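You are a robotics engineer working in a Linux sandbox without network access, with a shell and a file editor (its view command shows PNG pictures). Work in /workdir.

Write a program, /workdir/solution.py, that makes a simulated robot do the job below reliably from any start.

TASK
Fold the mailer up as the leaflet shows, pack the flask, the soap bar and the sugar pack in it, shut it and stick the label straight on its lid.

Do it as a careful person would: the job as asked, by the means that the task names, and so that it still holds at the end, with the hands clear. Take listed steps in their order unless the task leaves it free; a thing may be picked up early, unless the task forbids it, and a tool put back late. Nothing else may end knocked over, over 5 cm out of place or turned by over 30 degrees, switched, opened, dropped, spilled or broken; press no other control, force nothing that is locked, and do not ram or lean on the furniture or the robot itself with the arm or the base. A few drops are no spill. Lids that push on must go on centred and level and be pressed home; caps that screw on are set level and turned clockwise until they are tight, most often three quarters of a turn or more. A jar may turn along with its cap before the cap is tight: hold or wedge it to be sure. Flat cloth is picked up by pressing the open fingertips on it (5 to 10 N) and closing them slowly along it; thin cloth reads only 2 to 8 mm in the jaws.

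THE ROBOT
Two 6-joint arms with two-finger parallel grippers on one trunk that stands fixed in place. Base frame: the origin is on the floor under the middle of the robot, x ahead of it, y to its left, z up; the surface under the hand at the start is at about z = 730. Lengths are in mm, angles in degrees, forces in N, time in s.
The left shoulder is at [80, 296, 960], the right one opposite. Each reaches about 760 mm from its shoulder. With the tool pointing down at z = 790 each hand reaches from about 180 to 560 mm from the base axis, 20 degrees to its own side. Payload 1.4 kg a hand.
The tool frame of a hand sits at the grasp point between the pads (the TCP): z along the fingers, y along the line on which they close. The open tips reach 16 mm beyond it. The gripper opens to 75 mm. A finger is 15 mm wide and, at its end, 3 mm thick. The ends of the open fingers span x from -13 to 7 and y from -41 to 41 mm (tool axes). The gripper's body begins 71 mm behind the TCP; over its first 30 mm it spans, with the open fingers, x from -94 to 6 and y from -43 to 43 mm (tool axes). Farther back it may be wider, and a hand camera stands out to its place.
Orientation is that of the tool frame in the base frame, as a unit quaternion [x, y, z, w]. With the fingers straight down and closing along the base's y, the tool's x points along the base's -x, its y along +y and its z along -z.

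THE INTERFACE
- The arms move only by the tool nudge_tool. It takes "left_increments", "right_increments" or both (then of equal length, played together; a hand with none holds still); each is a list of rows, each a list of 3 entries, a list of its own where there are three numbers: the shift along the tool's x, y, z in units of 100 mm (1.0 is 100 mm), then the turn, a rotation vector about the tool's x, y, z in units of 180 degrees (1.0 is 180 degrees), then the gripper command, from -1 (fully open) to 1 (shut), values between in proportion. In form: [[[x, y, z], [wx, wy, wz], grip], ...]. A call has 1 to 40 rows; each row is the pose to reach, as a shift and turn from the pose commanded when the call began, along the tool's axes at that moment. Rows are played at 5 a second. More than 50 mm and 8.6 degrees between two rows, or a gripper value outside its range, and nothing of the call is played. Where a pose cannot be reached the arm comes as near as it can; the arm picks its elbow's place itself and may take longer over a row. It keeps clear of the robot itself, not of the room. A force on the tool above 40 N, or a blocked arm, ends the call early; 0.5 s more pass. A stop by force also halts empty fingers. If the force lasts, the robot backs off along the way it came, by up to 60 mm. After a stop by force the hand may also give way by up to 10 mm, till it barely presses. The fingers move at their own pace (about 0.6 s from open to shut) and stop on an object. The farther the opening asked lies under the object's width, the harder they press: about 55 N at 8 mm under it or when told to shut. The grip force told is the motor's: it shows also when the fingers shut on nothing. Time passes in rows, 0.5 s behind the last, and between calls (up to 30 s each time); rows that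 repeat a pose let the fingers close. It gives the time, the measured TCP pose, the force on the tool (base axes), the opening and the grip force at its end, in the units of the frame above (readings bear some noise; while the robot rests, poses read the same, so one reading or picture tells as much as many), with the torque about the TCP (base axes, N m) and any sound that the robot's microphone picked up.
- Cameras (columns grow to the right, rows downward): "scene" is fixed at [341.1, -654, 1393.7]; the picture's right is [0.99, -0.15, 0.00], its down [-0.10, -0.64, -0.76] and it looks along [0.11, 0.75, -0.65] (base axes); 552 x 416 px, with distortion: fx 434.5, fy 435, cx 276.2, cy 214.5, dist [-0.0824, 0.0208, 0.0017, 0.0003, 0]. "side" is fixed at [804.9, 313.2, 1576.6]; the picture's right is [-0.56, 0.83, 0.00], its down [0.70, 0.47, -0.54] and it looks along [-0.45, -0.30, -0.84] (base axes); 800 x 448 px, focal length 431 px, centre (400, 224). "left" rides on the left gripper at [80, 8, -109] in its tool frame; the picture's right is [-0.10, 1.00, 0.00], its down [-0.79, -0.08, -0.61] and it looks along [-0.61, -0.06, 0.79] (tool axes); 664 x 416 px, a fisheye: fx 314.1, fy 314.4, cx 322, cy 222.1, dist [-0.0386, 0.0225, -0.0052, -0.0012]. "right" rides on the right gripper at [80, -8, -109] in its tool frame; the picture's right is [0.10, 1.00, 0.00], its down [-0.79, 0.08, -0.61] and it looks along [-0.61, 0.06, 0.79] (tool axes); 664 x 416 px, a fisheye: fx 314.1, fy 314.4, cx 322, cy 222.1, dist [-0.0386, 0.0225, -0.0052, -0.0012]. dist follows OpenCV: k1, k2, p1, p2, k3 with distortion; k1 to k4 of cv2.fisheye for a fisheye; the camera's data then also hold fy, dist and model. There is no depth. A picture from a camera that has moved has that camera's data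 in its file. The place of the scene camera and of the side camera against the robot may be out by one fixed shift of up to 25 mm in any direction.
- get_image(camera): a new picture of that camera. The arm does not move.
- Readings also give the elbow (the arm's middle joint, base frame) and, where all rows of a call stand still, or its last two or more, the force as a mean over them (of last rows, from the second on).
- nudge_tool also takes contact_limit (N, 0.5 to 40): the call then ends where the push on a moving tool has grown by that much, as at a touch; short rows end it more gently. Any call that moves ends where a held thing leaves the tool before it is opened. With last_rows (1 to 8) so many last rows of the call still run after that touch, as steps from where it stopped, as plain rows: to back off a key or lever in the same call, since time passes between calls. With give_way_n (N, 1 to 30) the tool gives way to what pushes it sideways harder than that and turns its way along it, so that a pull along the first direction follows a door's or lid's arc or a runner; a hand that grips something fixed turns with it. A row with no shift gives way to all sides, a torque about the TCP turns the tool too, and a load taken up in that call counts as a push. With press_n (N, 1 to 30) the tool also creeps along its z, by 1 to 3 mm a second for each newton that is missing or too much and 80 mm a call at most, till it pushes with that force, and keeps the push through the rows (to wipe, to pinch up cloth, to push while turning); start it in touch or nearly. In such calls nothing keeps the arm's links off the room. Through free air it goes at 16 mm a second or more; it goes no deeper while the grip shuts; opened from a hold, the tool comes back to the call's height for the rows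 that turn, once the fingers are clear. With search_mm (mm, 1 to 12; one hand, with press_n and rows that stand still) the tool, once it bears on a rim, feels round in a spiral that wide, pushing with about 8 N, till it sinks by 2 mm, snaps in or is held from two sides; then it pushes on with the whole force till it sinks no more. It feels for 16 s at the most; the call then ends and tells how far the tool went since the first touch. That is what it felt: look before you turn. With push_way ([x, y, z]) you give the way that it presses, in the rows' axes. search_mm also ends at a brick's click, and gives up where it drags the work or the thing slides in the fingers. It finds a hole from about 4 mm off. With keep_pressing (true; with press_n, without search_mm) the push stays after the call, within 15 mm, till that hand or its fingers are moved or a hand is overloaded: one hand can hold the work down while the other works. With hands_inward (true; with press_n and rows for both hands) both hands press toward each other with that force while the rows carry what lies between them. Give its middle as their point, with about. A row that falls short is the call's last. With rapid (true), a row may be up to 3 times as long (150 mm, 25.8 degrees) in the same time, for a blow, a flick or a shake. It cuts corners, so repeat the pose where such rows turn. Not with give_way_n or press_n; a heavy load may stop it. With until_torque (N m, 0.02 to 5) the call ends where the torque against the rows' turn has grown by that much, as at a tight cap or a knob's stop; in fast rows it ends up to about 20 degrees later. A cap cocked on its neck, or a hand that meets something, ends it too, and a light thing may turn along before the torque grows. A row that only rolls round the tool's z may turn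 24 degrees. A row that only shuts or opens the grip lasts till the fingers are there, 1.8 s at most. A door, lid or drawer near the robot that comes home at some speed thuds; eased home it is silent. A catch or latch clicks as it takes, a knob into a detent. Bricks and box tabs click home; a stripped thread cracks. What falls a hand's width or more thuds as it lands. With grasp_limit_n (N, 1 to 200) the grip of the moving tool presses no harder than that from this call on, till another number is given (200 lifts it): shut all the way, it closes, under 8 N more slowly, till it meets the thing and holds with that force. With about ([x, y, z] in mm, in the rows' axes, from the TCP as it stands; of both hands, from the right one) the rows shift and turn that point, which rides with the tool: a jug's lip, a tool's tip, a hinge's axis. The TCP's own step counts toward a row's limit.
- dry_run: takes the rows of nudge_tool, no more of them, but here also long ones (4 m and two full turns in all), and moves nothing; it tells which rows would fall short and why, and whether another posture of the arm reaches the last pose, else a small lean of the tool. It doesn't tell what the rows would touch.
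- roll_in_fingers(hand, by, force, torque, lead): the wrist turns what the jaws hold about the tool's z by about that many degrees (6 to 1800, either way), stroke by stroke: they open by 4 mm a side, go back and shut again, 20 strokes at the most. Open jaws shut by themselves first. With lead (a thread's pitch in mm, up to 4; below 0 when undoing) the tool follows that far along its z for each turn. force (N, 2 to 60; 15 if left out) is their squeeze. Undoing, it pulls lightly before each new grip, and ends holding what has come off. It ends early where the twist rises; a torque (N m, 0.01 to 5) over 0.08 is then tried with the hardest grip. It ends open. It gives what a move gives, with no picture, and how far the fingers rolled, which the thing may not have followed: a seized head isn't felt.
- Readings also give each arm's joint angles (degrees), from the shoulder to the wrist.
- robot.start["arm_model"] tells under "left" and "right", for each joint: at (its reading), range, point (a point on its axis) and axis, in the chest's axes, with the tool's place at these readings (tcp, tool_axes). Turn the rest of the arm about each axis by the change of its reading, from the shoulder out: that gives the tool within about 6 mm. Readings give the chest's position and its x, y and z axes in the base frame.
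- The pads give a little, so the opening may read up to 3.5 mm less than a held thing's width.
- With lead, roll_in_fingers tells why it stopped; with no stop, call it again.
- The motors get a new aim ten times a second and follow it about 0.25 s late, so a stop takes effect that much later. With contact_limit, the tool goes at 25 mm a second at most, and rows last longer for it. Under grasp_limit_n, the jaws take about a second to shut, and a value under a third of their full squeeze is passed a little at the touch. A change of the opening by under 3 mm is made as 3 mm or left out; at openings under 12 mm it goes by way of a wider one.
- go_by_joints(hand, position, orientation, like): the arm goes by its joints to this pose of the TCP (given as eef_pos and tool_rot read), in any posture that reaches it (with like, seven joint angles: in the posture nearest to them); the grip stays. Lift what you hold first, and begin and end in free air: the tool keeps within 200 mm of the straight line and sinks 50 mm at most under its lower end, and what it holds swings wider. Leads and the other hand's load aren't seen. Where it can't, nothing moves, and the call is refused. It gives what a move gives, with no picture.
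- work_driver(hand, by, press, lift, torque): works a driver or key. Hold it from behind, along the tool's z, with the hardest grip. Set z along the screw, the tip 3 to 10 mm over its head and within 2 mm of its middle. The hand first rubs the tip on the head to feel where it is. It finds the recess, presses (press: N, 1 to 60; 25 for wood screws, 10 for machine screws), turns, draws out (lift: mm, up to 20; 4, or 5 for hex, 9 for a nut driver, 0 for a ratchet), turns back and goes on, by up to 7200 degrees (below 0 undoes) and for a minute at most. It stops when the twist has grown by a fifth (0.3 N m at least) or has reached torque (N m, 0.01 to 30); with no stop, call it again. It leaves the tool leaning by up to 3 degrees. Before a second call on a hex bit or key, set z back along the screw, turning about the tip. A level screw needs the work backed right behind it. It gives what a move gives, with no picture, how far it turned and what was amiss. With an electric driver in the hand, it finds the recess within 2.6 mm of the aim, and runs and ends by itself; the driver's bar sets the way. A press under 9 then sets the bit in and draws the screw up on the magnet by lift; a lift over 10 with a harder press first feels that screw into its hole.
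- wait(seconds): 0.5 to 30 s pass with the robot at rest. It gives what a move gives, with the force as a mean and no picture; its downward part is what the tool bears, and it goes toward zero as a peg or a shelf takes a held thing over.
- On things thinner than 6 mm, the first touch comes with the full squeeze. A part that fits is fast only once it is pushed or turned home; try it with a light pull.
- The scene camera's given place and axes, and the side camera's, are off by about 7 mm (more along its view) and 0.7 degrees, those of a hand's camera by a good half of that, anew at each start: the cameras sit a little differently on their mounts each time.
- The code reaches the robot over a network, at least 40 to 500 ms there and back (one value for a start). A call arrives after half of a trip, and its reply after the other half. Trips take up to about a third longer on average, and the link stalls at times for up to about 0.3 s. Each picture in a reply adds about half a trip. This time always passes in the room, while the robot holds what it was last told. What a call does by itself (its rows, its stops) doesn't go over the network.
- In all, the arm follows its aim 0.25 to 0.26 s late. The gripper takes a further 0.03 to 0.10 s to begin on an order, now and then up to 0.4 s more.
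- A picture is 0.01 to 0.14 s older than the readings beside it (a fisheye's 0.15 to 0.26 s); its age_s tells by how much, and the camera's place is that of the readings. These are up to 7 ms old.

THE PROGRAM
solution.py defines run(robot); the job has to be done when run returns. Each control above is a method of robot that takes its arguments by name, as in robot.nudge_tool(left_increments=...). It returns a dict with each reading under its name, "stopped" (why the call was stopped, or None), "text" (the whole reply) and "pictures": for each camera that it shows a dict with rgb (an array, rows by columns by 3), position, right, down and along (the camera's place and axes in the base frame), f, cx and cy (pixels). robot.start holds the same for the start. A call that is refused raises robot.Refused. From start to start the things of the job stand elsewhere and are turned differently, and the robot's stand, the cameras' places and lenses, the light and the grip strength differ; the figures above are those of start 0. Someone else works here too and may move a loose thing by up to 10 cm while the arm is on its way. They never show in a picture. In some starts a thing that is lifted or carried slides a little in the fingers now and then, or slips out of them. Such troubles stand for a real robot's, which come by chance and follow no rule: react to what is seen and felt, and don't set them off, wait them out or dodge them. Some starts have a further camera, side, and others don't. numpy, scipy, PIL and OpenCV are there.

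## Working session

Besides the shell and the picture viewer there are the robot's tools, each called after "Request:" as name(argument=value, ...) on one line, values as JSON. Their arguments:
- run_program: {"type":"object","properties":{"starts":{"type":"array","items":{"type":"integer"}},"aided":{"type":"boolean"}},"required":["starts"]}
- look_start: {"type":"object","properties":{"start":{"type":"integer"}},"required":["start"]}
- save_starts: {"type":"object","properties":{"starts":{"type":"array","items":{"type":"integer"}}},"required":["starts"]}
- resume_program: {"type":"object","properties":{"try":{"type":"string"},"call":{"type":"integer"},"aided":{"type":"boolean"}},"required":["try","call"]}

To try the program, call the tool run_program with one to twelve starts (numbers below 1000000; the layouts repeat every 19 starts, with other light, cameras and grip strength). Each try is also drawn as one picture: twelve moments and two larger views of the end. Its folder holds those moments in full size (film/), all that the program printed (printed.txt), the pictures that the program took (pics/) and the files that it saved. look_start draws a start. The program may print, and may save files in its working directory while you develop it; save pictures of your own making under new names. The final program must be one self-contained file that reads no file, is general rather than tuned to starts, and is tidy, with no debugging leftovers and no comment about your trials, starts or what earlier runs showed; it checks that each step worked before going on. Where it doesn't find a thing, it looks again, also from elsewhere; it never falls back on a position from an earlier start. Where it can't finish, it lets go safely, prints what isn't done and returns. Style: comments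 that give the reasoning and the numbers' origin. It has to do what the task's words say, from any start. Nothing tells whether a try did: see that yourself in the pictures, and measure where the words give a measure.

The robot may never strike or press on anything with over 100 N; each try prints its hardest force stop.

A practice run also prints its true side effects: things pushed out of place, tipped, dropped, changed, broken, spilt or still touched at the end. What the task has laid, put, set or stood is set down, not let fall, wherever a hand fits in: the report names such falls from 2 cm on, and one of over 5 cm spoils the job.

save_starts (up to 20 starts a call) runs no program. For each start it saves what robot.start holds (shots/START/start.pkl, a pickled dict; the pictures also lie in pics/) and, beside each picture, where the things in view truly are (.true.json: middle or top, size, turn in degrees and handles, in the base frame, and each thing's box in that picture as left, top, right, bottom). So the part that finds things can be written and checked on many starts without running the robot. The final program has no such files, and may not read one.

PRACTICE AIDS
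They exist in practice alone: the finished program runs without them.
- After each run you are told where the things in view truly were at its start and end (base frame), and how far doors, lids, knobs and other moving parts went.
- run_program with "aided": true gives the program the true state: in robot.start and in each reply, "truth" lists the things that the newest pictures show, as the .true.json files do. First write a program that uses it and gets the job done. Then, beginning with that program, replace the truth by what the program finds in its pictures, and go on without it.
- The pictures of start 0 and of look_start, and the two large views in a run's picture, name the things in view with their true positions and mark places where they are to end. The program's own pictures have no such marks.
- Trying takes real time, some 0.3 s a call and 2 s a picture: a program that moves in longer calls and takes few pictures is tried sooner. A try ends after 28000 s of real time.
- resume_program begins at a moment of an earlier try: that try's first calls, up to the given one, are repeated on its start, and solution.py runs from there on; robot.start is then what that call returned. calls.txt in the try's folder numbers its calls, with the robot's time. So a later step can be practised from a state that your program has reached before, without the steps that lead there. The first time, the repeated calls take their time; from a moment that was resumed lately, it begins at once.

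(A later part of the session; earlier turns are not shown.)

View /workdir/v/a.png

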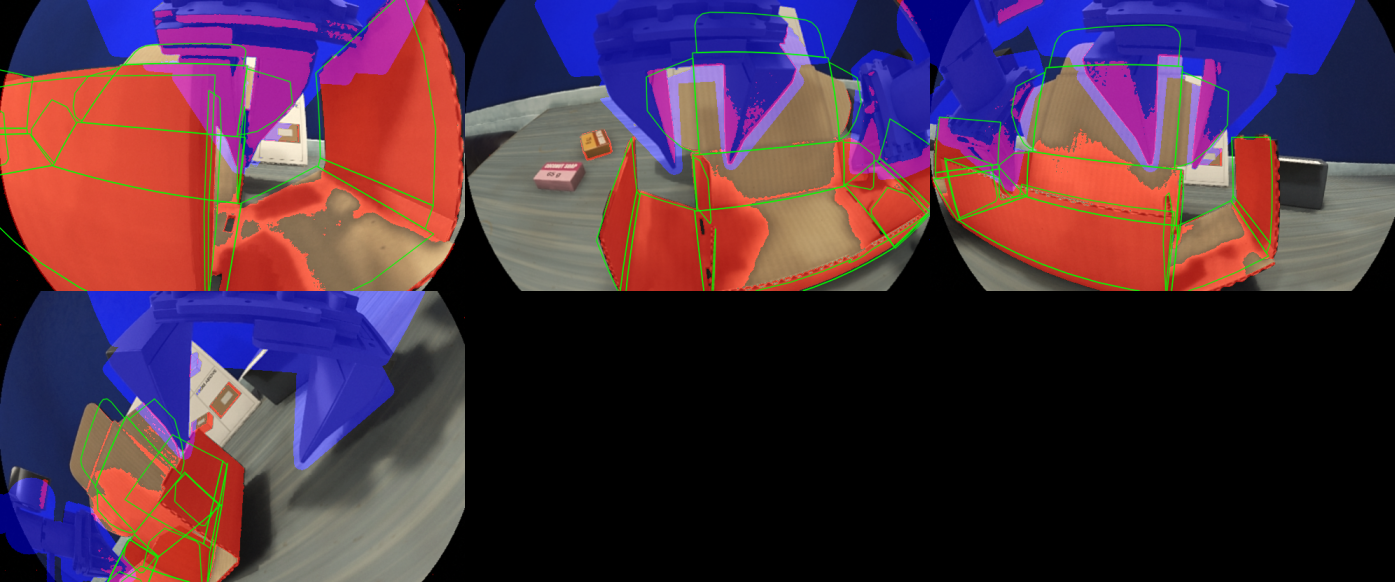

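```bash
cd /workdir; export OMP_NUM_THREADS=1 OPENBLAS_NUM_THREADS=1; cat > /tmp/a.py <<'E'
import sys; sys.path.insert(0,'/workdir/tools')
from lib import *
rows=[]
for run in ('80:3','80:12','80:0','80:4'):
    H={c:np.zeros((130,200,3)) for c in ('left','right','scene')}
    for n,b,p,ex,T in looks(run):
        if n<40 or (n<540 and n%3 and p.name!='scene' and run in('80:3','80:12')) or n>675: continue
        poses=panel_poses(b.tracker.M,{**b.tracker.angles,**ex['true']})
        s=silhouette(p,[apply(poses[k],RIMS[k]) for k in PANELS]); k=np.ones((11,11),np.uint8) if p.name!='scene' else np.ones((7,7),np.uint8)
        col=cv2.blur(p.colour,(3,3))+3; w=np.log(col[...,0]/col[...,2]); g=col[...,1]; free=cv2.dilate(p.covered,k)==0
        for ch,m in ((0,cv2.erode(s,k)>0),(1,cv2.dilate(s,k)==0)):
            H[p.name][...,ch]+=np.histogram2d(g[m&free],w[m&free],[130,200],[[0,260],[-0.5,1.0]])[0]
    print(run,b.gains)
    for c,h in H.items():
        im=np.uint8(np.log1p(h/3)/np.log1p(h.max()/3)*255); im=cv2.resize(im,None,fx=2,fy=1.5,interpolation=cv2.INTER_NEAREST)
        for v in (0,np.log(1.28)): im[:,int((v+.5)/1.5*400),2]=255
        rows.append(im)
save(sheet(rows,3))
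E
python3 /tmp/a.py
```

```text
80:3 {'scene': array([1.17, 1.13, 1.04], dtype=float32), 'left': array([1.02, 0.99, 0.92], dtype=float32), 'right': array([1.09, 1.08, 1.03], dtype=float32)}
80:12 {'scene': array([1.19, 1.14, 1.06], dtype=float32), 'left': array([0.97, 0.95, 0.86], dtype=float32), 'right': array([0.99, 0.97, 0.91], dtype=float32)}
80:0 {'scene': array([1.22, 1.23, 1.22], dtype=float32), 'left': array([1.1 , 1.1 , 1.09], dtype=float32), 'right': array([1.03, 1.01, 1.01], dtype=float32)}
80:4 {'scene': array([1.3 , 1.3 , 1.24], dtype=float32), 'left': array([1.07, 1.01, 0.95], dtype=float32), 'right': array([1.2 , 1.2 , 1.12], dtype=float32)}
```

View /workdir/v/a.png

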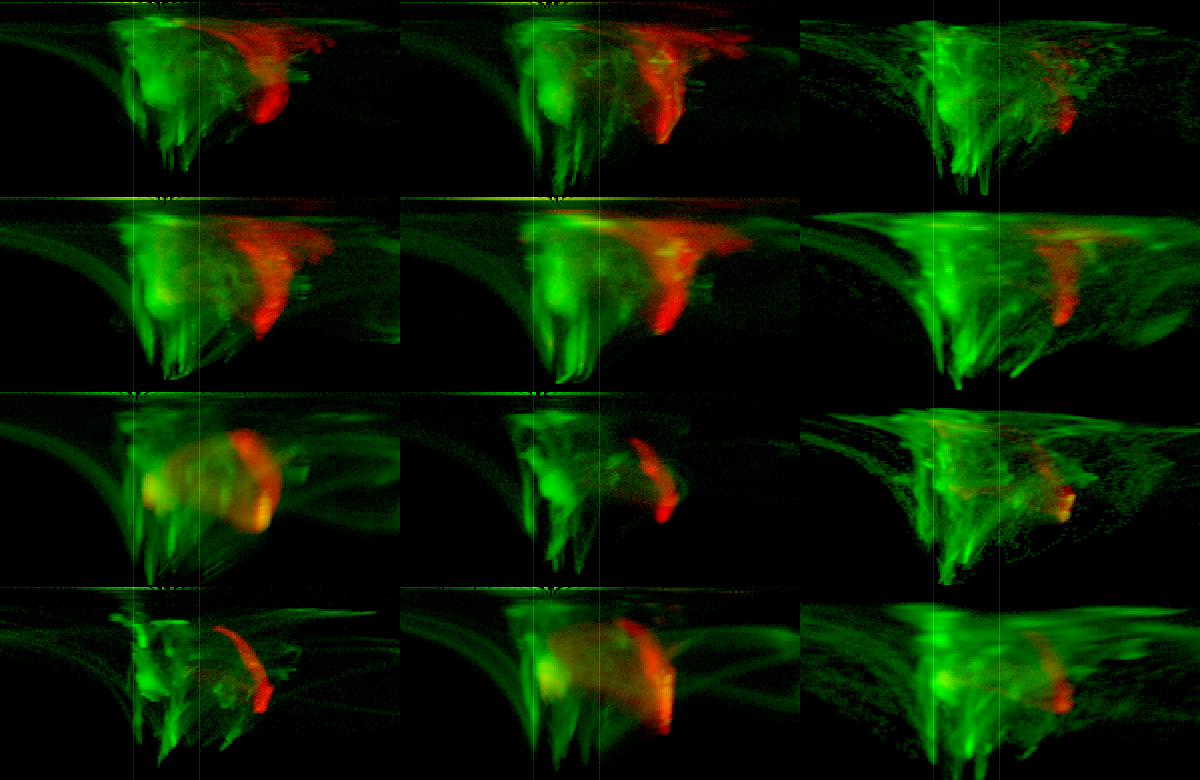

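```bash
cd /workdir; export OMP_NUM_THREADS=1 OPENBLAS_NUM_THREADS=1; cp -r src old/src_ctx11a; cat tools/ed.py; python3 - <<'E'
import sys; sys.path.insert(0,'/workdir/tools')
s=open('/workdir/tools/lib.py').read()
s=s.replace("im[is_card(cv2.blur(p.colour,(3,3)))]|=np.uint8([128,0,0]); im[p.covered>0]|=np.uint8([0,0,128])","im[is_card(cv2.blur(p.colour,(3,3))),0]=230; im[p.covered>0,2]=160")
open('/workdir/tools/lib.py','w').write(s)
E
cat > tools/replay.py <<'E'
"""replay.py RUN lo hi: run the present tracker over a run's looks; prints what is off"""
import sys,time; sys.path.insert(0,'/workdir/tools')
from lib import *
def short(k): return ''.join(w[0] for w in k.split()) if ' ' in k else {'lid':'lid'}.get(k,k[:2])
def replay(run,lo,hi,fix=None,quiet=False):
    L=log(run); TT=truths(run); b=bot_from(run,'end'); n0=int(open(folder(run)+'/solution.py').read().split('\nN0 = ')[-1].split('\n')[0])
    for a in b.arms.values(): a.load=np.zeros((0,3))
    tr=b.tracker; mb=tr.block['mailer']; w={}; started=False; i=0; last=None; errs=[]; off0=None
    while i<len(L):
        nm,kw,r,ex=L[i]
        for h in HANDS: w[h]=r.get(h+'_grip_width',w.get(h))
        if nm!='get_image' or 'P' not in ex or not lo<=n0+i<=hi: i+=1; continue
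        names=ex['names']; group=L[i:i+len(names)]; i+=len(names); n=n0+i-1; moved,changed=ex['moved'],dict(ex['changed'] or {})
        if not started: tr.x=ex['x0'].copy(); tr.P=ex['P'].copy(); started=True
        else:
            d=(ex['x0']-ex['x'])[mb]; tr.x[mb[:6]]+=d[:6]
            for k,c in enumerate(CREASES):
                if abs(d[6+k])>1e-6 and c not in changed: changed[c]=ex['x0'][mb[6+k]]
            if len(changed)==len(CREASES): changed=tr.angles
        for h in HANDS: a=b.arms[h]; a.width=w[h]; a.q=ex[h]['q']; a.way=ex[h]['way']; a.errors=tr.x[tr.block[h]]; a.goal=ex[h]['goal']
        class R:
            def get_image(s,camera): return [g[2] for g in group if g[1]['camera']==camera][0]
        b.robot=R()
        if fix: moved,changed=fix(n,b,moved,changed)
        t=time.process_time(); k=b.glance(*names,moved=moved,changed=changed); t=time.process_time()-t
        m=TT[i-1]['mailer']; off=np.r_[tr.M[:2,3]-m['centre'][:2],wrap(yaw(tr.M)-m['yaw'])]
        if off0 is None: off0=off
        e={c:tr.angles[c]-v for c,v in ex['true'].items()}; errs.append([np.hypot(*(off-off0)[:2]),np.sqrt(sum(v*v for v in e.values())),t])
        s=' '.join(f"{short(c)}{tr.angles[c]:.0f}/{ex['true'][c]:.0f}" for c,v in e.items() if abs(v)>5); key=({c for c,v in e.items() if abs(v)>5},)
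        if not quiet and (key!=last or not k or errs[-1][0]>6): print(n,''.join(x[0] for x in names),k,(off-off0).round(),s)
        last=key
    errs=np.array(errs); print(run,'looks',len(errs),'mean',errs.mean(0),'max',errs.max(0)); return b
if __name__=='__main__': replay(sys.argv[1],int(sys.argv[2]),int(sys.argv[3]))
E
python3 tools/replay.py 80:3 440 684 & python3 tools/replay.py 80:12 460 606 > /tmp/o; wait; cat /tmp/o
```

```text
def sub(f,a,b,n=1):
    f=f if '/' in f else f'/workdir/src/{f}.py'
    s=open(f).read(); assert s.count(a)==n or (n==0 and a in s),(f,a,s.count(a)); open(f,'w').write(s.replace(a,b))
def put(f,start,end,new):
    """replace from `start` up to (not including) `end` (None: the file's end)"""
    f=f if '/' in f else f'/workdir/src/{f}.py'
    s=open(f).read(); assert s.count(start)==1,(start,s.count(start)); a=s.index(start); b=len(s) if end is None else s.index(end,a+1); open(f,'w').write(s[:a]+new+s[b:])
448 l 170 [0. 0. 0.] 
474 l 265 [-1.  0.  0.] lfe92/99
485 l 290 [-1.  3.  0.] li34/40 lfe91/99
487 l 281 [-0.  2.  0.] lt8/-2 li30/40 lfe92/99
497 l 292 [-0.  2.  0.] lt55/50 lfe92/99
502 l 290 [-1.  1.  0.] lfe92/99
512 r 280 [1. 3. 0.] rfe94/99 lfe92/99
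525 r 262 [-1.  1.  0.] rt6/-2 ri30/39 rfe93/99 lfe92/99
535 r 240 [-2.  1. -0.] ro38/32 ri10/20 lfe92/99
592 ls 647 [-1.  1.  0.] lt44/50 lfe92/99
597 rs 394 [-0.  1.  0.] lbe98/103 lt45/50 lfe92/99
600 l 208 [-3.  0.  1.] lbe97/103 lt45/50
609 ls 497 [-1.  0.  1.] lbe97/103
612 r 220 [2. 1. 1.] 
618 r 44 [-3.  0.  0.] ba62/51
620 l 174 [1. 2. 0.] rbe84/90
629 r 77 [ 1. -0.  0.] rbe84/90 ba117/76
641 l 0 [15.  7. -1.] ro31/13 rbe84/89 lbe114/91 rfe98/88 ba117/76
674 r 0 [ -3. -28.   5.] ro31/15 rbe84/89 lbe114/90 lt46/62 li22/118 lo28/90 rfe98/88 ba117/82 fr80/91 lfe100/90
676 r 0 [ 10. -32.   4.] ro31/15 rbe84/89 lbe110/90 lt46/62 li22/118 lo28/90 rfe98/88 ba117/82 fr80/91 lfe100/90
679 slr 45 [ -4. -54.   0.] ro31/15 rbe84/89 lbe-8/90 lt47/62 li22/118 lo28/90 rfe98/88 ba117/82 fr80/91 lfe100/90
681 r 0 [ -4. -26.   2.] ro31/15 rbe84/89 lbe-8/90 lt47/62 li22/118 lo28/90 rfe98/88 ba117/82 fr80/91 lfe100/90
684 slr 48 [ -3. -11.   0.] ro31/15 rbe84/89 lbe-8/90 lt47/62 li22/118 lo28/90 rfe98/88 ba117/82 fr80/91 lfe100/90
80:3 looks 32 mean [ 6.69 34.79  0.69] max [ 54.22 157.37   1.68]
469 r 148 [0. 0. 0.] rbe96/101
477 l 268 [ 1. -2. -0.] fr78/83
483 l 277 [ 1. -3.  0.] fr78/83 lfe94/99
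492 l 305 [ 0. -2.  1.] li35/40 fr78/83 lt5/-2 lfe90/99
504 l 328 [ 2. -2.  1.] fr78/83 lt61/54 lfe89/99
509 l 288 [ 1. -3.  0.] lfe90/99
519 r 284 [-0. -1.  1.] rfe92/99 lfe91/99
530 r 248 [ 3. -3.  0.] rfe90/99 rt9/-2 ri33/40 lfe90/99
532 r 299 [ 0. -3.  0.] rfe90/99 rt5/-2 lfe91/99
542 r 249 [-1. -3.  0.] rfe90/99 rt49/57 ri20/14 lfe91/99
547 l 233 [ 0. -4.  0.] rfe90/99 rt51/57 lfe91/99
556 ls 560 [ 1. -3. -0.] rfe90/99 lfe93/99
565 r 103 [-1. -2.  0.] rfe90/99 rbe84/91 lfe93/99
576 r 60 [-2. -4.  1.] rfe90/99 lo30/24 rbe84/91 lfe89/99
578 r 65 [-2. -6.  1.] rfe90/99 lo30/24 rbe84/91 lfe89/99 lbe82/87
588 l 95 [ 1. -4. -1.] ro29/9 lt52/45 lo30/20 lfe89/99 lbe82/88
80:12 looks 23 mean [ 2.96 14.    0.59] max [ 5.82 27.47  1.04]
```

```bash
cd /workdir; export OMP_NUM_THREADS=1 OPENBLAS_NUM_THREADS=1; python3 - <<'E'
import sys; sys.path.insert(0,'/workdir/tools')
from ed import *
put('track','    def loosen(self','    def camera(','''    def loosen(self, moved, changed, spread=3):
        """The mailer may have moved by about so many mm, and these creases are now expected at these angles."""
        mailer = self.block['mailer']
        self.P[mailer[[0, 1, 5]], mailer[[0, 1, 5]]] += np.array([moved, moved, moved / 2]) ** 2
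        for crease, angle in changed.items():
            self.expect(mailer[6 + CREASES.index(crease)], angle, spread)

''')
sub('track','''    def search(self, pictures):
        """Shift and turn the mailer, and its doubtful creases, till its silhouette best covers the card in these pictures."""''','''    def search(self, pictures, creases):
        """Shift and turn the mailer and these creases till its silhouette best covers the card in the pictures.
        Tells whether that has changed anything."""''')
sub('track','''*6 + np.flatnonzero(doubt[6:] > 2.5)):''','''*[6 + CREASES.index(name) for name in creases]):''')
sub('track','''        self.P[mailer, mailer] += (y - y0) ** 2

''','''        self.P[mailer, mailer] += (y - y0) ** 2
        return np.abs(y - y0).max() > 2

    def update(self, pictures, creases=()):
        """Take these pictures in, starting from what was expected or, if more edges then fit, from the result of a search.
        Returns how many edge points fit."""
        trials = [(copy.copy(self), [copy.copy(picture) for picture in pictures]) for _ in range(2)]
        for trial, _ in trials:
            trial.x, trial.P = self.x.copy(), self.P.copy()
        if not trials[1][0].search(pictures, creases):
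            del trials[1]
        counts = [sum(map(trial.observe, copies)) for trial, copies in trials]
        best = int(counts[-1] > counts[0] + 8)
        self.adopt(trials[best][0].x, trials[best][0].P)
        return counts[best]

    def adopt(self, x, P):
        self.x, self.P = x, (P + P.T) / 2
        for hand in HANDS:
            self.arms[hand].errors = x[self.block[hand]]

''')
sub('track','''        self.x += gain @ (y - y0)
        self.P -= gain @ (prior - spread) @ gain.T
        self.P = (self.P + self.P.T) / 2
        for hand in HANDS:
            self.arms[hand].errors = self.x[self.block[hand]]
''','''        self.adopt(self.x + gain @ (y - y0), self.P - gain @ (prior - spread) @ gain.T)
''')
sub('track','''            reach = np.clip(2 * shrink * np.minimum(doubt, 22), 2, 44)
''','''            # An edge is found to within a pixel, and the model has it right to within half a millimetre.
            blur = np.maximum(1, BLUR * picture.f[0] / np.linalg.norm(self.edge_points(y, C, chosen, height), axis=1))
            reach = 2 * np.maximum(shrink * np.minimum(doubt, 22), blur)
''')
sub('track','''(np.abs(offset - J @ step) < 1)))''','''(np.abs(offset - J @ step) < blur)))''')
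sub('track','''                # Neighbouring points share their errors, so each counts as if it were 1 px uncertain.
''','')
sub('track','''class Tracker:''','''BLUR = 0.5
class Tracker:''')
put('bot','    def glance(','    def send(','''    def glance(self, *names, moved=0, changed=None):
        """Take pictures and bring the mailer's state up to date. Returns how many edge points fit."""
        pictures = [self.picture(name) for name in names]
        self.tracker.loosen(moved, changed or {})
        return self.tracker.update(pictures, changed or ())

    def look(self, *names, moved=2, changed=None):
        """As glance; where the mailer is not as expected, all cameras search for it."""
        self.check(self.glance(*names, moved=moved, changed=changed) or self.glance('scene', *HANDS, moved=20, changed=changed),
                   'the mailer cannot be made out')

''')
E
cat > /tmp/a.py <<'E'
import sys; sys.path.insert(0,'/workdir/tools')
import lib,replay
def fix(n,b,moved,ch):
    for s in ('left','right'):
        if s+' front ear' in ch and len(ch)<5: ch[s+' front ear']=99
        if s+' outer' in ch and len(ch)<5: ch.update(zip([s+' outer',s+' top',s+' inner'],(37,-2,40) if ch[s+' top']<10 else (30,52,19)))
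    a=b.tracker.angles
    if sys.argv[1]=='80:3':
        if n==674: ch.update({'left outer':89.6,'left top':80,'left inner':99,'left front ear':90,'front':89})
    if n in(641,588): ch.update({'right outer':14,'right front ear':89})
    return moved,ch
for blur in eval(sys.argv[4]):
    lib.BLUR=blur; print('blur',blur); replay.replay(sys.argv[1],int(sys.argv[2]),int(sys.argv[3]),fix,quiet=len(sys.argv)>5)
E
python3 /tmp/a.py 80:3 440 684 [0.5] & python3 /tmp/a.py 80:12 460 606 [0.5] > /tmp/o; wait; cat /tmp/o
```

```text
blur 0.5
448 l 175 [0. 0. 0.] 
497 l 314 [-2.  2.  0.] fr77/83
502 l 277 [-1.  1.  0.] 
674 r 59 [-28.  -3.  -1.] lt80/62 li99/118 ba75/82
676 r 78 [-29.  -4.  -1.] lt80/62 li99/118 ba75/82
679 slr 176 [-19.   5.  -2.] lt81/62 li99/118 ba75/82
681 r 71 [-21.   3.  -1.] lt82/62 li99/118 ba75/82
684 slr 77 [-23.  -1.  -1.] lt81/62 li99/118 ba75/82
80:3 looks 32 mean [4.99 9.38 0.87] max [28.83 27.99  2.42]
blur 0.5
469 r 146 [0. 0. 0.] rbe96/101
477 l 265 [ 0. -2. -0.] fr78/83
509 l 290 [ 1. -3.  0.] 
542 r 264 [-2. -3.  0.] rt51/57 ri20/14
556 ls 569 [ 1. -3. -0.] 
576 r 0 [-52.  -4.  -0.] lo30/24
588 l 95 [ 2. -4. -0.] lt52/45 lo30/20
80:12 looks 23 mean [4.91 8.62 0.74] max [52.51 15.62  1.52]
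```

```bash
cd /workdir; export OMP_NUM_THREADS=1 OPENBLAS_NUM_THREADS=1; cat > /tmp/b.py <<'E'
import sys; sys.path.insert(0,'/workdir/tools')
from lib import *
ims=[]
for n,b,p,ex,T in looks('80:3'):
    if n==674: x=b.tracker.x.copy(); print(b.tracker.M[:2,3],T['mailer'])
    if n in (674,677,678):
        b.tracker.x=x.copy()
        for k,v in ex['true'].items(): b.tracker.x[b.tracker.block['mailer'][6+CREASES.index(k)]]=v
        p.T=b.tracker.camera(p)[0]
        ims.append(overlay(p,b.tracker,False)); print(n,p.name, b.arms['right'].q,b.arms['right'].goal)
save(sheet(ims,2))
E
python3 /tmp/b.py
```

```text
[406.61 -52.42] {'name': 'mailer', 'centre': [402.0, -55.0, 732.0], 'size': [206.0, 118.0, 3.0], 'yaw': -92.0, 'tilt': 0, 'foot_top_z': [730.0, 733.0]}
674 right [-23.9  30.1 138.   -8.5  33.    3.4] [-15.15   8.33  97.94  74.22  89.49 -17.87]
677 scene [-33.   28.6 136.9   8.8  30.9 -15.1] [-15.15   8.33  97.94  74.22  89.49 -17.87]
678 left [-33.   28.6 136.9   8.8  30.9 -15.1] [-15.15   8.33  97.94  74.22  89.49 -17.87]
```

View /workdir/v/a.png

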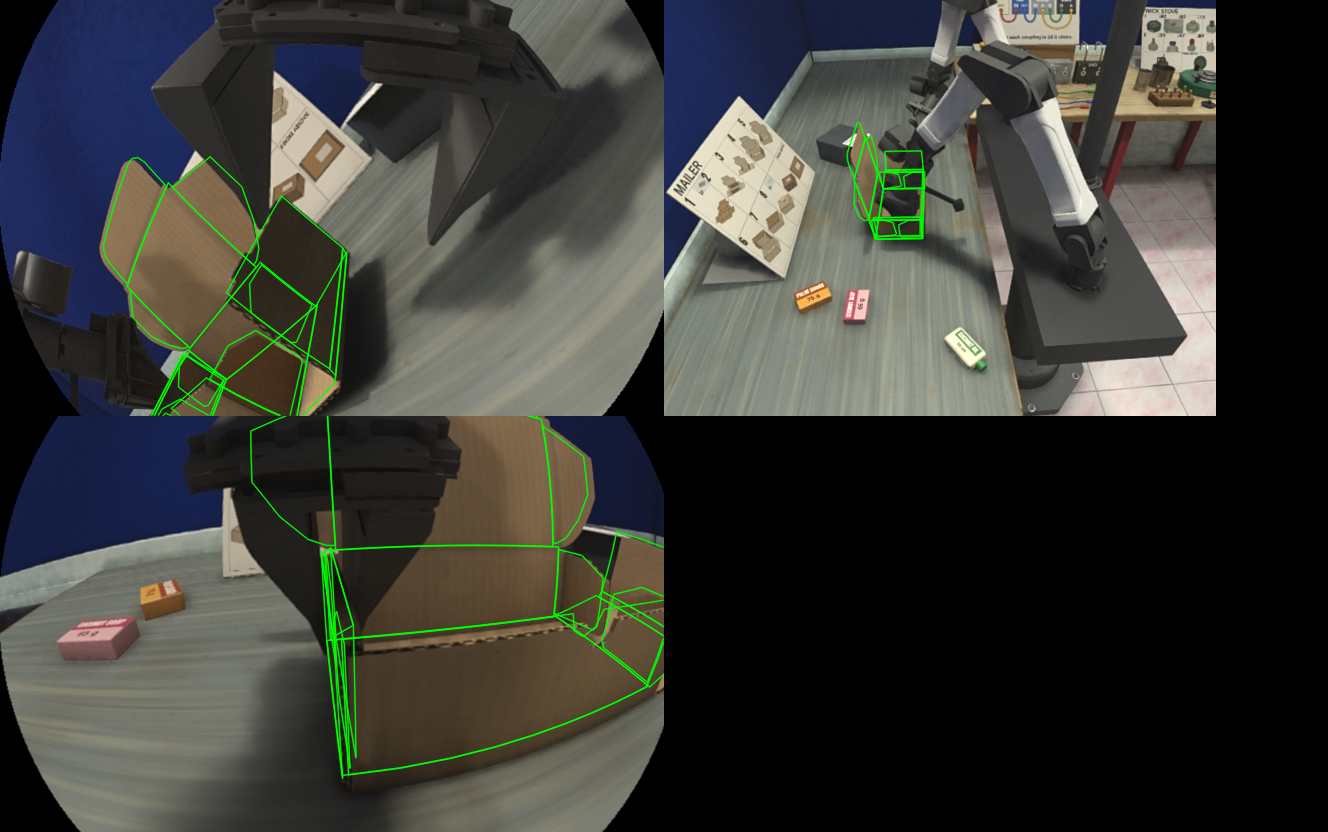

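```bash
cd /workdir; export OMP_NUM_THREADS=1 OPENBLAS_NUM_THREADS=1; cat src/arm.py | sed -n 1,122p | grep -n "def \|squeeze\|width" ; cat src/find.py; python3 - <<'E'
import sys; sys.path.insert(0,'/workdir/tools')
from ed import *
sub('/workdir/tools/replay.py',"""        if nm!='get_image' or 'P' not in ex""","""        if started and L[i-1][0]!='get_image' and n0+i<=hi:
            d=(ex['x']-L[i-1][3]['x'])[mb]; tr.x[mb[:6]]+=d[:6]
            tr.loosen(0,{c:ex['x'][mb[6+k]] for k,c in enumerate(CREASES) if abs(d[6+k])>1e-6})
        for h in HANDS: b.arms[h].squeeze=r.get(h+'_grip_force',b.arms[h].squeeze)
        if nm!='get_image' or 'P' not in ex""")
sub('track','''    def search(self, pictures, creases):
        """Shift and turn the mailer and these creases till its silhouette best covers the card in the pictures.
        Tells whether that has changed anything."""''','''    def search(self, pictures, creases):
        """Turn these creases, and shift and turn the mailer unless it is held, till its silhouette best covers
        the card in the pictures. Tells whether that has changed anything."""
        held = any(arm.squeeze > 10 and 1 < arm.width < 20 for arm in self.arms.values())
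        free = [6 + CREASES.index(name) for name in creases] + ([] if held else [0, 1, 5])''')
sub('track','''(0, 1, 5, *[6 + CREASES.index(name) for name in creases]):''','''sorted(free):''')
sub('track','''        trials = [(copy.copy(self)''','''        # Panels that stand get nudged by the hands, so they never become quite certain.
        for k in self.block['mailer'][6:]:
            if self.x[k] > 10 and self.P[k, k] < 6:
                self.P[k, k] += NUDGE
        trials = [(copy.copy(self)''')
sub('track','BLUR = 0.5\n','BLUR = 0.5\nNUDGE = 1\n')
s=open('/tmp/a.py').read().replace("'front':89}","'front':89,'back':86}").replace("lib.BLUR=blur","lib.BLUR,lib.NUDGE=blur")
open('/tmp/a.py','w').write(s)
E
python3 /tmp/a.py 80:3 440 684 "[(0.5,1)]" & python3 /tmp/a.py 80:12 460 606 "[(0.5,1)]" > /tmp/o; wait; cat /tmp/o;  python3 /tmp/a.py 80:3 440 684 "[(0.01,1),(0.8,1),(0.5,0),(0.5,3)]" q & python3 /tmp/a.py 80:12 460 606 "[(0.01,1),(0.8,1),(0.5,0),(0.5,3)]" q > /tmp/o; wait; cat /tmp/o
```

```text
24:    def __init__(self, start, hand):
42:        self.opening = self.width = 75.0
43:        self.squeeze = 0.0
48:    def chain(self, q):
57:    def read_pose(self, q):
61:    def true_pose(self, q=None, way=None, errors=None):
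75:    def camera(self, q=None, way=None, errors=None):
79:    def give(self, q, force, point):
84:    def inverse(self, T):
104:    def solve(self, T, rounds=3):
112:    def leeway(self, q):
116:    def take_reading(self, reply):
120:        self.width = reply[self.hand + '_grip_width']
121:        self.squeeze = reply[self.hand + '_grip_force']


# ---------------------------------------------------------------- finding things

def plane(T, xs, ys):
    """A grid of base-frame points in the xy plane of pose T; its rows follow x, its columns y."""
    x, y = np.meshgrid(xs, ys, indexing='ij')
    return apply(T, np.stack([x, y, 0 * x], -1))


def find_blank(picture):
    """The flat blank's pose, and the share of it that is seen there: its outline is laid over
    the picture's warm colours, at every place and turn."""
    xs, ys, own = np.arange(-250, 1150, 6), np.arange(-800, 800, 6), np.arange(-330, 331, 6)
    colours, seen = picture.sample(plane(pose([0, 0, TABLE + CARD]), xs, ys), cv2.blur(picture.rgb, (3, 3)))
    red, green, blue = np.moveaxis(colours + 4.0, -1, 0)
    warmth = np.log(red / blue)
    card = (warmth > 0.25) & (warmth < 0.85) & (green > 1.1 * blue) & (red > green)
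    votes = (seen * (green > 45) * np.where(card, 1, -1)).astype(np.float32)        # the dark arms have no vote
    best = 0, None
    for turn in range(-180, 180, 3):
        grid = plane(pose(R=rot('z', -turn)), own, own)
        shape = np.any([inside(panel.outline, grid) for panel in PANELS.values()], 0).astype(np.float32)
        template = 2 * shape - cv2.dilate(shape, np.ones((9, 9)))
        scores = cv2.matchTemplate(votes, template, cv2.TM_CCORR) / np.abs(template).sum()
        i, j = np.unravel_index(scores.argmax(), scores.shape)
        if scores[i, j] > best[0]:
            best = scores[i, j], pose([xs[i] - own[0], ys[j] - own[0], TABLE], rot('z', turn))
    return best


# What things look like from above, print reading along x: rectangles (x from, x to, y from, y to; mm),
# their colours after white balance, and how far their sides go down.
WOOD, PAPER = (112, 120, 116), (215, 215, 210)
LOOKS = {
    'flask': (((-46.5, 33, -22, 22), (195, 195, 175), 16), ((-37, 24, 0, 16.5), (105, 155, 110), 0), ((33, 46.5, -8, 8), (55, 135, 70), 16)),
    'soap bar': (((-37, 37, -23, 23), (215, 160, 180), 20), ((-37, 37, 0, 23), (205, 105, 140), 0)),
    'sugar pack': (((-35, 35, -24, 24), (205, 135, 45), 20), ((-35, 35, 0, 24), (170, 100, 60), 0)),
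    'label': (((-60, 60, 2, 118), (62, 64, 72), 75), ((-42.5, 42.5, -23, 23), PAPER, 0), ((11, 36, -15, 3), (140, 140, 137), 0)),
}
# The room that they take, from the middle of their tops; the label's takes in its feeder.
BOUNDS = {'flask': ((-46.5, -22, -20), (46.5, 22, 0)), 'soap bar': ((-37, -23, -20), (37, 23, 0)),
          'sugar pack': ((-35, -24, -20), (35, 24, 0)), 'label': ((-60, -23, -75), (60, 118, 0))}
ITEMS = ('soap bar', 'sugar pack', 'flask')
LEAFLET_FOOT = (((-240, 240, -30, 0), WOOD, 0), ((-210, 210, 0, 30), PAPER, 0))


def tones(colour):
    """Two hues and the brightness, against the table's. They level off, so that glare and shade change little."""
    red, green, blue = np.moveaxis(np.log((colour + 15.0) / np.add(WOOD, 15)), -1, 0)
    return np.float32(np.stack([np.tanh(4 * (red - green)), np.tanh(2.5 * (blue - green)), 0.7 * np.tanh(1.5 * green)], -1))


def paint(looks, slope, step):
    """A thing as it shows in the plane of its top, seen along rays of this slope (x and y by z). Also gives the first pixel's place."""
    patches = [(np.add(rect, np.repeat(slope * depth * t, 2)), 0.7 * np.array(colour)) for t in np.linspace(1, 0.2, 5)
               for rect, colour, depth in looks if depth] + [look[:2] for look in looks]
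    rects = np.array([rect for rect, _ in patches])
    xs, ys = [np.arange(rects[:, k].min() - 10, rects[:, k + 1].max() + 10, step) for k in (0, 2)]
    drawing = np.full((len(xs), len(ys), 3), WOOD, float)
    for (a, b, c, d), colour in patches:
        share = np.outer(*[np.clip(np.minimum(v - low, high - v) / step + 0.5, 0, 1) for v, low, high in ((xs, a, b), (ys, c, d))])
        drawing += share[..., None] * (colour - drawing)
    return drawing, np.array([xs[0], ys[0], 0])


def match(picture, looks, T, reach, step, turns):
    """Lay a thing's looks over the picture, in the plane of pose T: up to `reach` from T and at these turns.
    Returns the best correlation and the pose that gives it."""
    eye = apply(inv(T), picture.T[:3, 3])
    slope = eye / max(eye[2] + looks[0][2], np.hypot(*eye[:2]) / 1.5)
    drawing, corner = paint(looks, np.zeros(2), step)
    half = int((reach + np.linalg.norm(corner[:2] + step * np.array(drawing.shape[:2])) + looks[0][2] * np.hypot(*slope[:2])) / step)
    span = np.arange(-half, half + 1) * step
    grid = plane(T, span, span)
    colours, seen = picture.sample(grid, cv2.blur(picture.colour, (3, 3)))
    colours[~seen | (picture.sample(grid, picture.covered)[0] > 0)] = WOOD
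    view, best = tones(cv2.GaussianBlur(colours, None, 1.5 / step)), (0, T)
    for turn in turns:
        drawing, corner = paint(looks, (slope @ rot('z', turn))[:2], step)
        template = tones(cv2.GaussianBlur(drawing, None, 1.5 / step))
        turned = cv2.warpAffine(view, cv2.getRotationMatrix2D((half, half), -turn, 1), view.shape[:2], borderMode=cv2.BORDER_REPLICATE)
        contrast = cv2.matchTemplate(turned, template, cv2.TM_CCOEFF) / np.sum((template - template.mean((0, 1))) ** 2)
        scores = cv2.matchTemplate(turned, template, cv2.TM_CCOEFF_NORMED) * np.clip(contrast / 0.6, 0, 1)
        xs, ys = span[:scores.shape[0]] - corner[0], span[:scores.shape[1]] - corner[1]
        i, j = np.unravel_index(np.argmax(scores - (np.hypot(xs[:, None], ys) > reach)), scores.shape)
        if scores[i, j] > best[0]:
            best = scores[i, j], T @ pose(R=rot('z', turn)) @ pose([xs[i], ys[j], 0])
    return best


def find(picture, looks, T, reach):
    """As match, at all turns, from coarse to fine."""
    every = np.arange(0.0, 360, 10)
    for stage in ((reach, 4, every), (25, 3, every), (8, 1.5, np.arange(-9, 9.1, 1.5)), (3, 1, np.arange(-2, 2.1, 0.5))):
        score, T = match(picture, looks, T, *stage)
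    return score, T


def find_anywhere(pictures, name, middles):
    """Search each picture widely round these places, and take the find on which the pictures agree best:
    whatever else looks alike does not lie at the thing's height, and so seems to move between them."""
    finds = [match(picture, LOOKS[name], pose([*middle, TABLE - BOUNDS[name][0][2]]), 290, 5, np.arange(0.0, 360, 12))
             for picture in pictures for middle in middles]
    places = [T for _, T in sorted(finds, key=lambda found: -found[0])[:6]]
    seen = [sorted((match(picture, LOOKS[name], T, 15, 2, np.arange(-9, 9.1, 3)) for picture in pictures), key=lambda found: -found[0])
            for T in places]
    return max(seen, key=lambda views: views[0][0] + (views[1][0] + views[2][0]) / 2)[0]
blur (0.5, 1)
448 l 177 [0. 0. 0.] 
470 l 254 [-1.  0.  1.] fr77/83
502 l 291 [-1.  1.  0.] 
508 r 306 [0. 3. 0.] fr77/82
512 r 300 [1. 3. 1.] 
535 r 241 [-1.  2. -0.] fr77/82
592 ls 672 [-1.  1.  0.] 
629 r 102 [-0.  1.  0.] ba84/76
631 r 132 [-1.  0.  0.] 
674 r 126 [1. 2. 1.] lt78/62 li99/118
679 slr 451 [-1.  1. -0.] lt77/62 li99/118 lo85/90
80:3 looks 32 mean [1.61 9.42 0.71] max [ 3.04 25.32  2.54]
blur (0.5, 1)
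469 r 144 [0. 0. 0.] rbe96/101
477 l 266 [ 1. -3. -0.] fr77/83
481 l 267 [ 2. -3.  0.] 
483 l 275 [ 1. -3.  0.] fr78/83
509 l 292 [ 1. -3.  0.] 
521 r 270 [ 1. -4.  0.] ri66/61
530 r 291 [ 2. -3.  0.] 
559 r 206 [ 1. -3. -0.] rt51/57
565 r 128 [ 1. -2.  1.] 
576 r 100 [ 0. -2.  1.] li19/24
578 r 110 [ 0. -3.  1.] 
588 l 93 [ 1. -4. -0.] lt54/45 lo27/20
80:12 looks 23 mean [2.84 7.99 0.5 ] max [ 3.93 14.24  0.9 ]
blur (0.01, 1)
80:3 looks 32 mean [1.66 9.32 0.58] max [ 3.54 25.17  2.23]
blur (0.8, 1)
80:3 looks 32 mean [1.53 9.7  0.61] max [ 2.88 25.28  2.39]
blur (0.5, 0)
80:3 looks 32 mean [1.41 9.12 0.61] max [ 3.14 25.32  1.92]
blur (0.5, 3)
80:3 looks 32 mean [1.62 9.65 0.7 ] max [ 3.16 25.25  2.52]
blur (0.01, 1)
80:12 looks 23 mean [2.66 8.26 0.49] max [ 3.81 14.9   0.85]
blur (0.8, 1)
80:12 looks 23 mean [2.93 8.23 0.48] max [ 3.9  14.44  0.8 ]
blur (0.5, 0)
80:12 looks 23 mean [2.75 8.64 0.52] max [ 4.08 15.79  1.02]
blur (0.5, 3)
80:12 looks 23 mean [2.82 8.12 0.5 ] max [ 4.06 14.45  0.96]
```

```bash
cd /workdir; export OMP_NUM_THREADS=1 OPENBLAS_NUM_THREADS=1; cat > /tmp/b.py <<'E'
import sys; sys.path.insert(0,'/workdir/tools')
from lib import *
ims=[]
for n,b,p,ex,T in looks('80:3','x'):
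    if 538<=n<=570 and p.name=='left':
        t=T['soap bar']; G=pose([*t['centre'][:2],750],rot('z',t['yaw']))
        s,F=find(p,LOOKS['soap bar'],G,130); s2,F2=match(p,LOOKS['soap bar'],G,12,1.5,np.arange(-6,6.1,2)); print(n,t['centre'],t['yaw'],round(s,2),F[:2,3],round(yaw(F)),round(s2,2),F2[:2,3], p.T[:3,3])
        im=np.uint8(np.clip(p.colour,0,255)); cv2.polylines(im,[np.int32(p.project(apply(F,[[-37,-23,0],[37,-23,0],[37,23,0],[-37,23,0]]))[0])],True,(0,255,0))
        ims.append(small(im[::-1,::-1],0.7))
save(sheet(ims[:6],3))
E
python3 /tmp/b.py
```

```text
540 [474.0, 241.0, 740.0] -92.0 0.8 [471.89 244.07] -91 0.79 [472.49 245.06] [439.97 229.25 965.81]
542 [474.0, 241.0, 740.0] -92.0 0.73 [474.   243.64] -91 0.73 [473.16 243.56] [393.82 255.12 926.58]
551 [493.0, 256.0, 740.0] -92.0 0.45 [493.23 256.94] -94 0.45 [493.04 256.28] [494.15 298.69 959.81]
554 [493.0, 256.0, 740.0] -92.0 0.8 [489.55 261.45] -90 0.8 [488.74 260.72] [ 236.89  332.36 1073.03]
556 [493.0, 256.0, 740.0] -92.0 0.83 [491.14 257.66] -91 0.83 [491.89 257.16] [ 341.42  301.85 1052.87]
564 [493.0, 256.0, 740.0] -92.0 0.45 [492.52 257.52] -92 0.45 [491.9  258.52] [490.67 290.53 958.22]
567 [493.0, 256.0, 740.0] -92.0 0.8 [489.62 261.08] -90 0.8 [488.76 260.77] [ 237.27  331.32 1072.06]
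569 [493.0, 256.0, 740.0] -92.0 0.83 [492.62 257.43] -92 0.82 [491.88 257.16] [ 342.05  301.74 1052.01]
```

View /workdir/v/a.png

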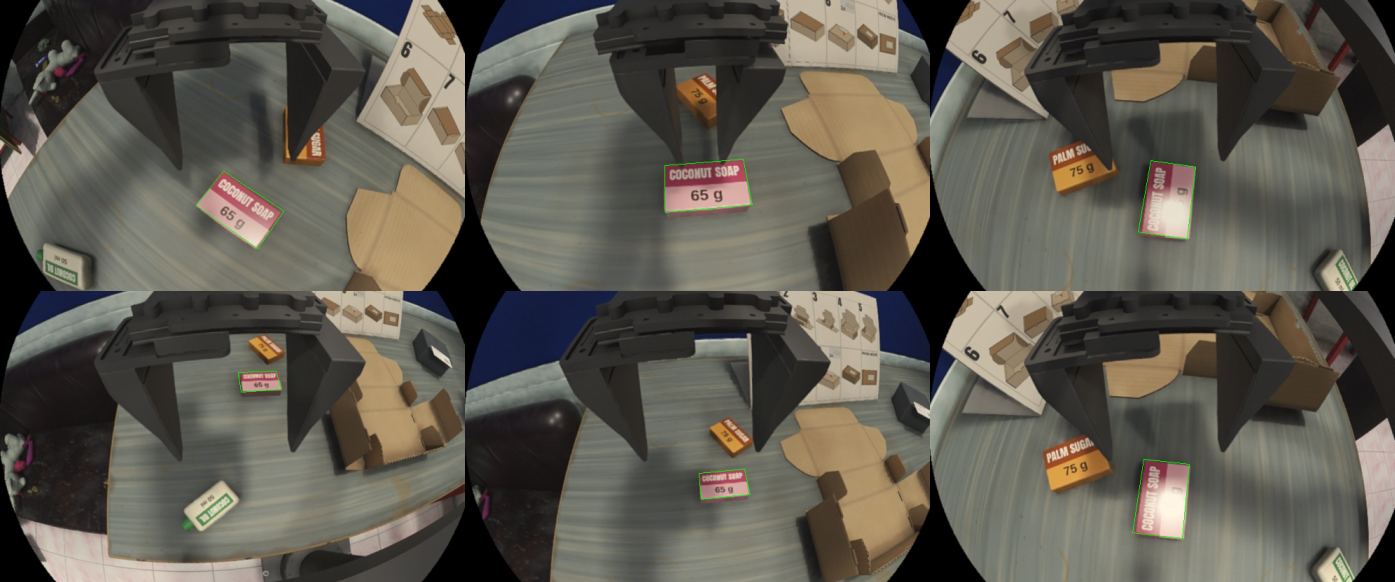

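```bash
cd /workdir; export OMP_NUM_THREADS=1 OPENBLAS_NUM_THREADS=1; cat > /tmp/b.py <<'E'
import sys; sys.path.insert(0,'/workdir/tools')
from lib import *
ims=[]; keep=[]
for run in ('80:0','80:3','80:4','80:12'):
  for n,b,p,ex,T in looks(run,'x'):
    if n==56:
        t=T['label']; m=T['mailer']; G=b.tracker.M@inv(tpose(m))@pose([*t['centre'][:2],805],rot('z',t['yaw']))
        s,F=find(p,LOOKS['label'],G,130); print(n,t['centre'],t['yaw'],round(s,2),(inv(G)@F)[:2,3],round(yaw(inv(G)@F),1), p.T[:3,3]); keep.append((p.__dict__,G,F))
        im=np.uint8(np.clip(p.sample(plane(F,np.arange(-75,75,.45),np.arange(-50,80,.45)),p.colour)[0],0,255)); im=np.ascontiguousarray(im.transpose(1,0,2)[::-1])
        cv2.rectangle(im,(int(32.5/.45),int(57/.45)),(int(117.5/.45),int(103/.45)),(0,255,0))
        ims.append(im); break
save(sheet(ims,4)); pickle.dump(keep,open('/tmp/labels.pkl','wb'))
E
python3 /tmp/b.py; cat src/cam.py | sed -n 1,67p | grep -n "def "
```

```text
56 [491.0, -295.0, 805.0] -98.0 0.75 [2.41 1.07] -2.5 [ 468.04 -260.53 1015.93]
56 [549.0, -324.0, 805.0] -121.0 0.83 [ 2.5  -0.16] 0.5 [ 435.28 -328.33 1013.74]
56 [586.0, -353.0, 805.0] -101.0 0.82 [-0.92  1.84] 1.5 [ 382.13 -357.48 1014.15]
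56 [519.0, -341.0, 805.0] -88.0 0.82 [-0.    0.37] -0.5 [ 411.1  -351.88 1012.8 ]
6:    def __init__(self, name, data):
18:    def pixels(self, pts):
39:    def project(self, pts, T=None):
42:    def rays(self, uv):
58:    def on_plane(self, uv, z):
63:    def sample(self, pts, image=None):
```

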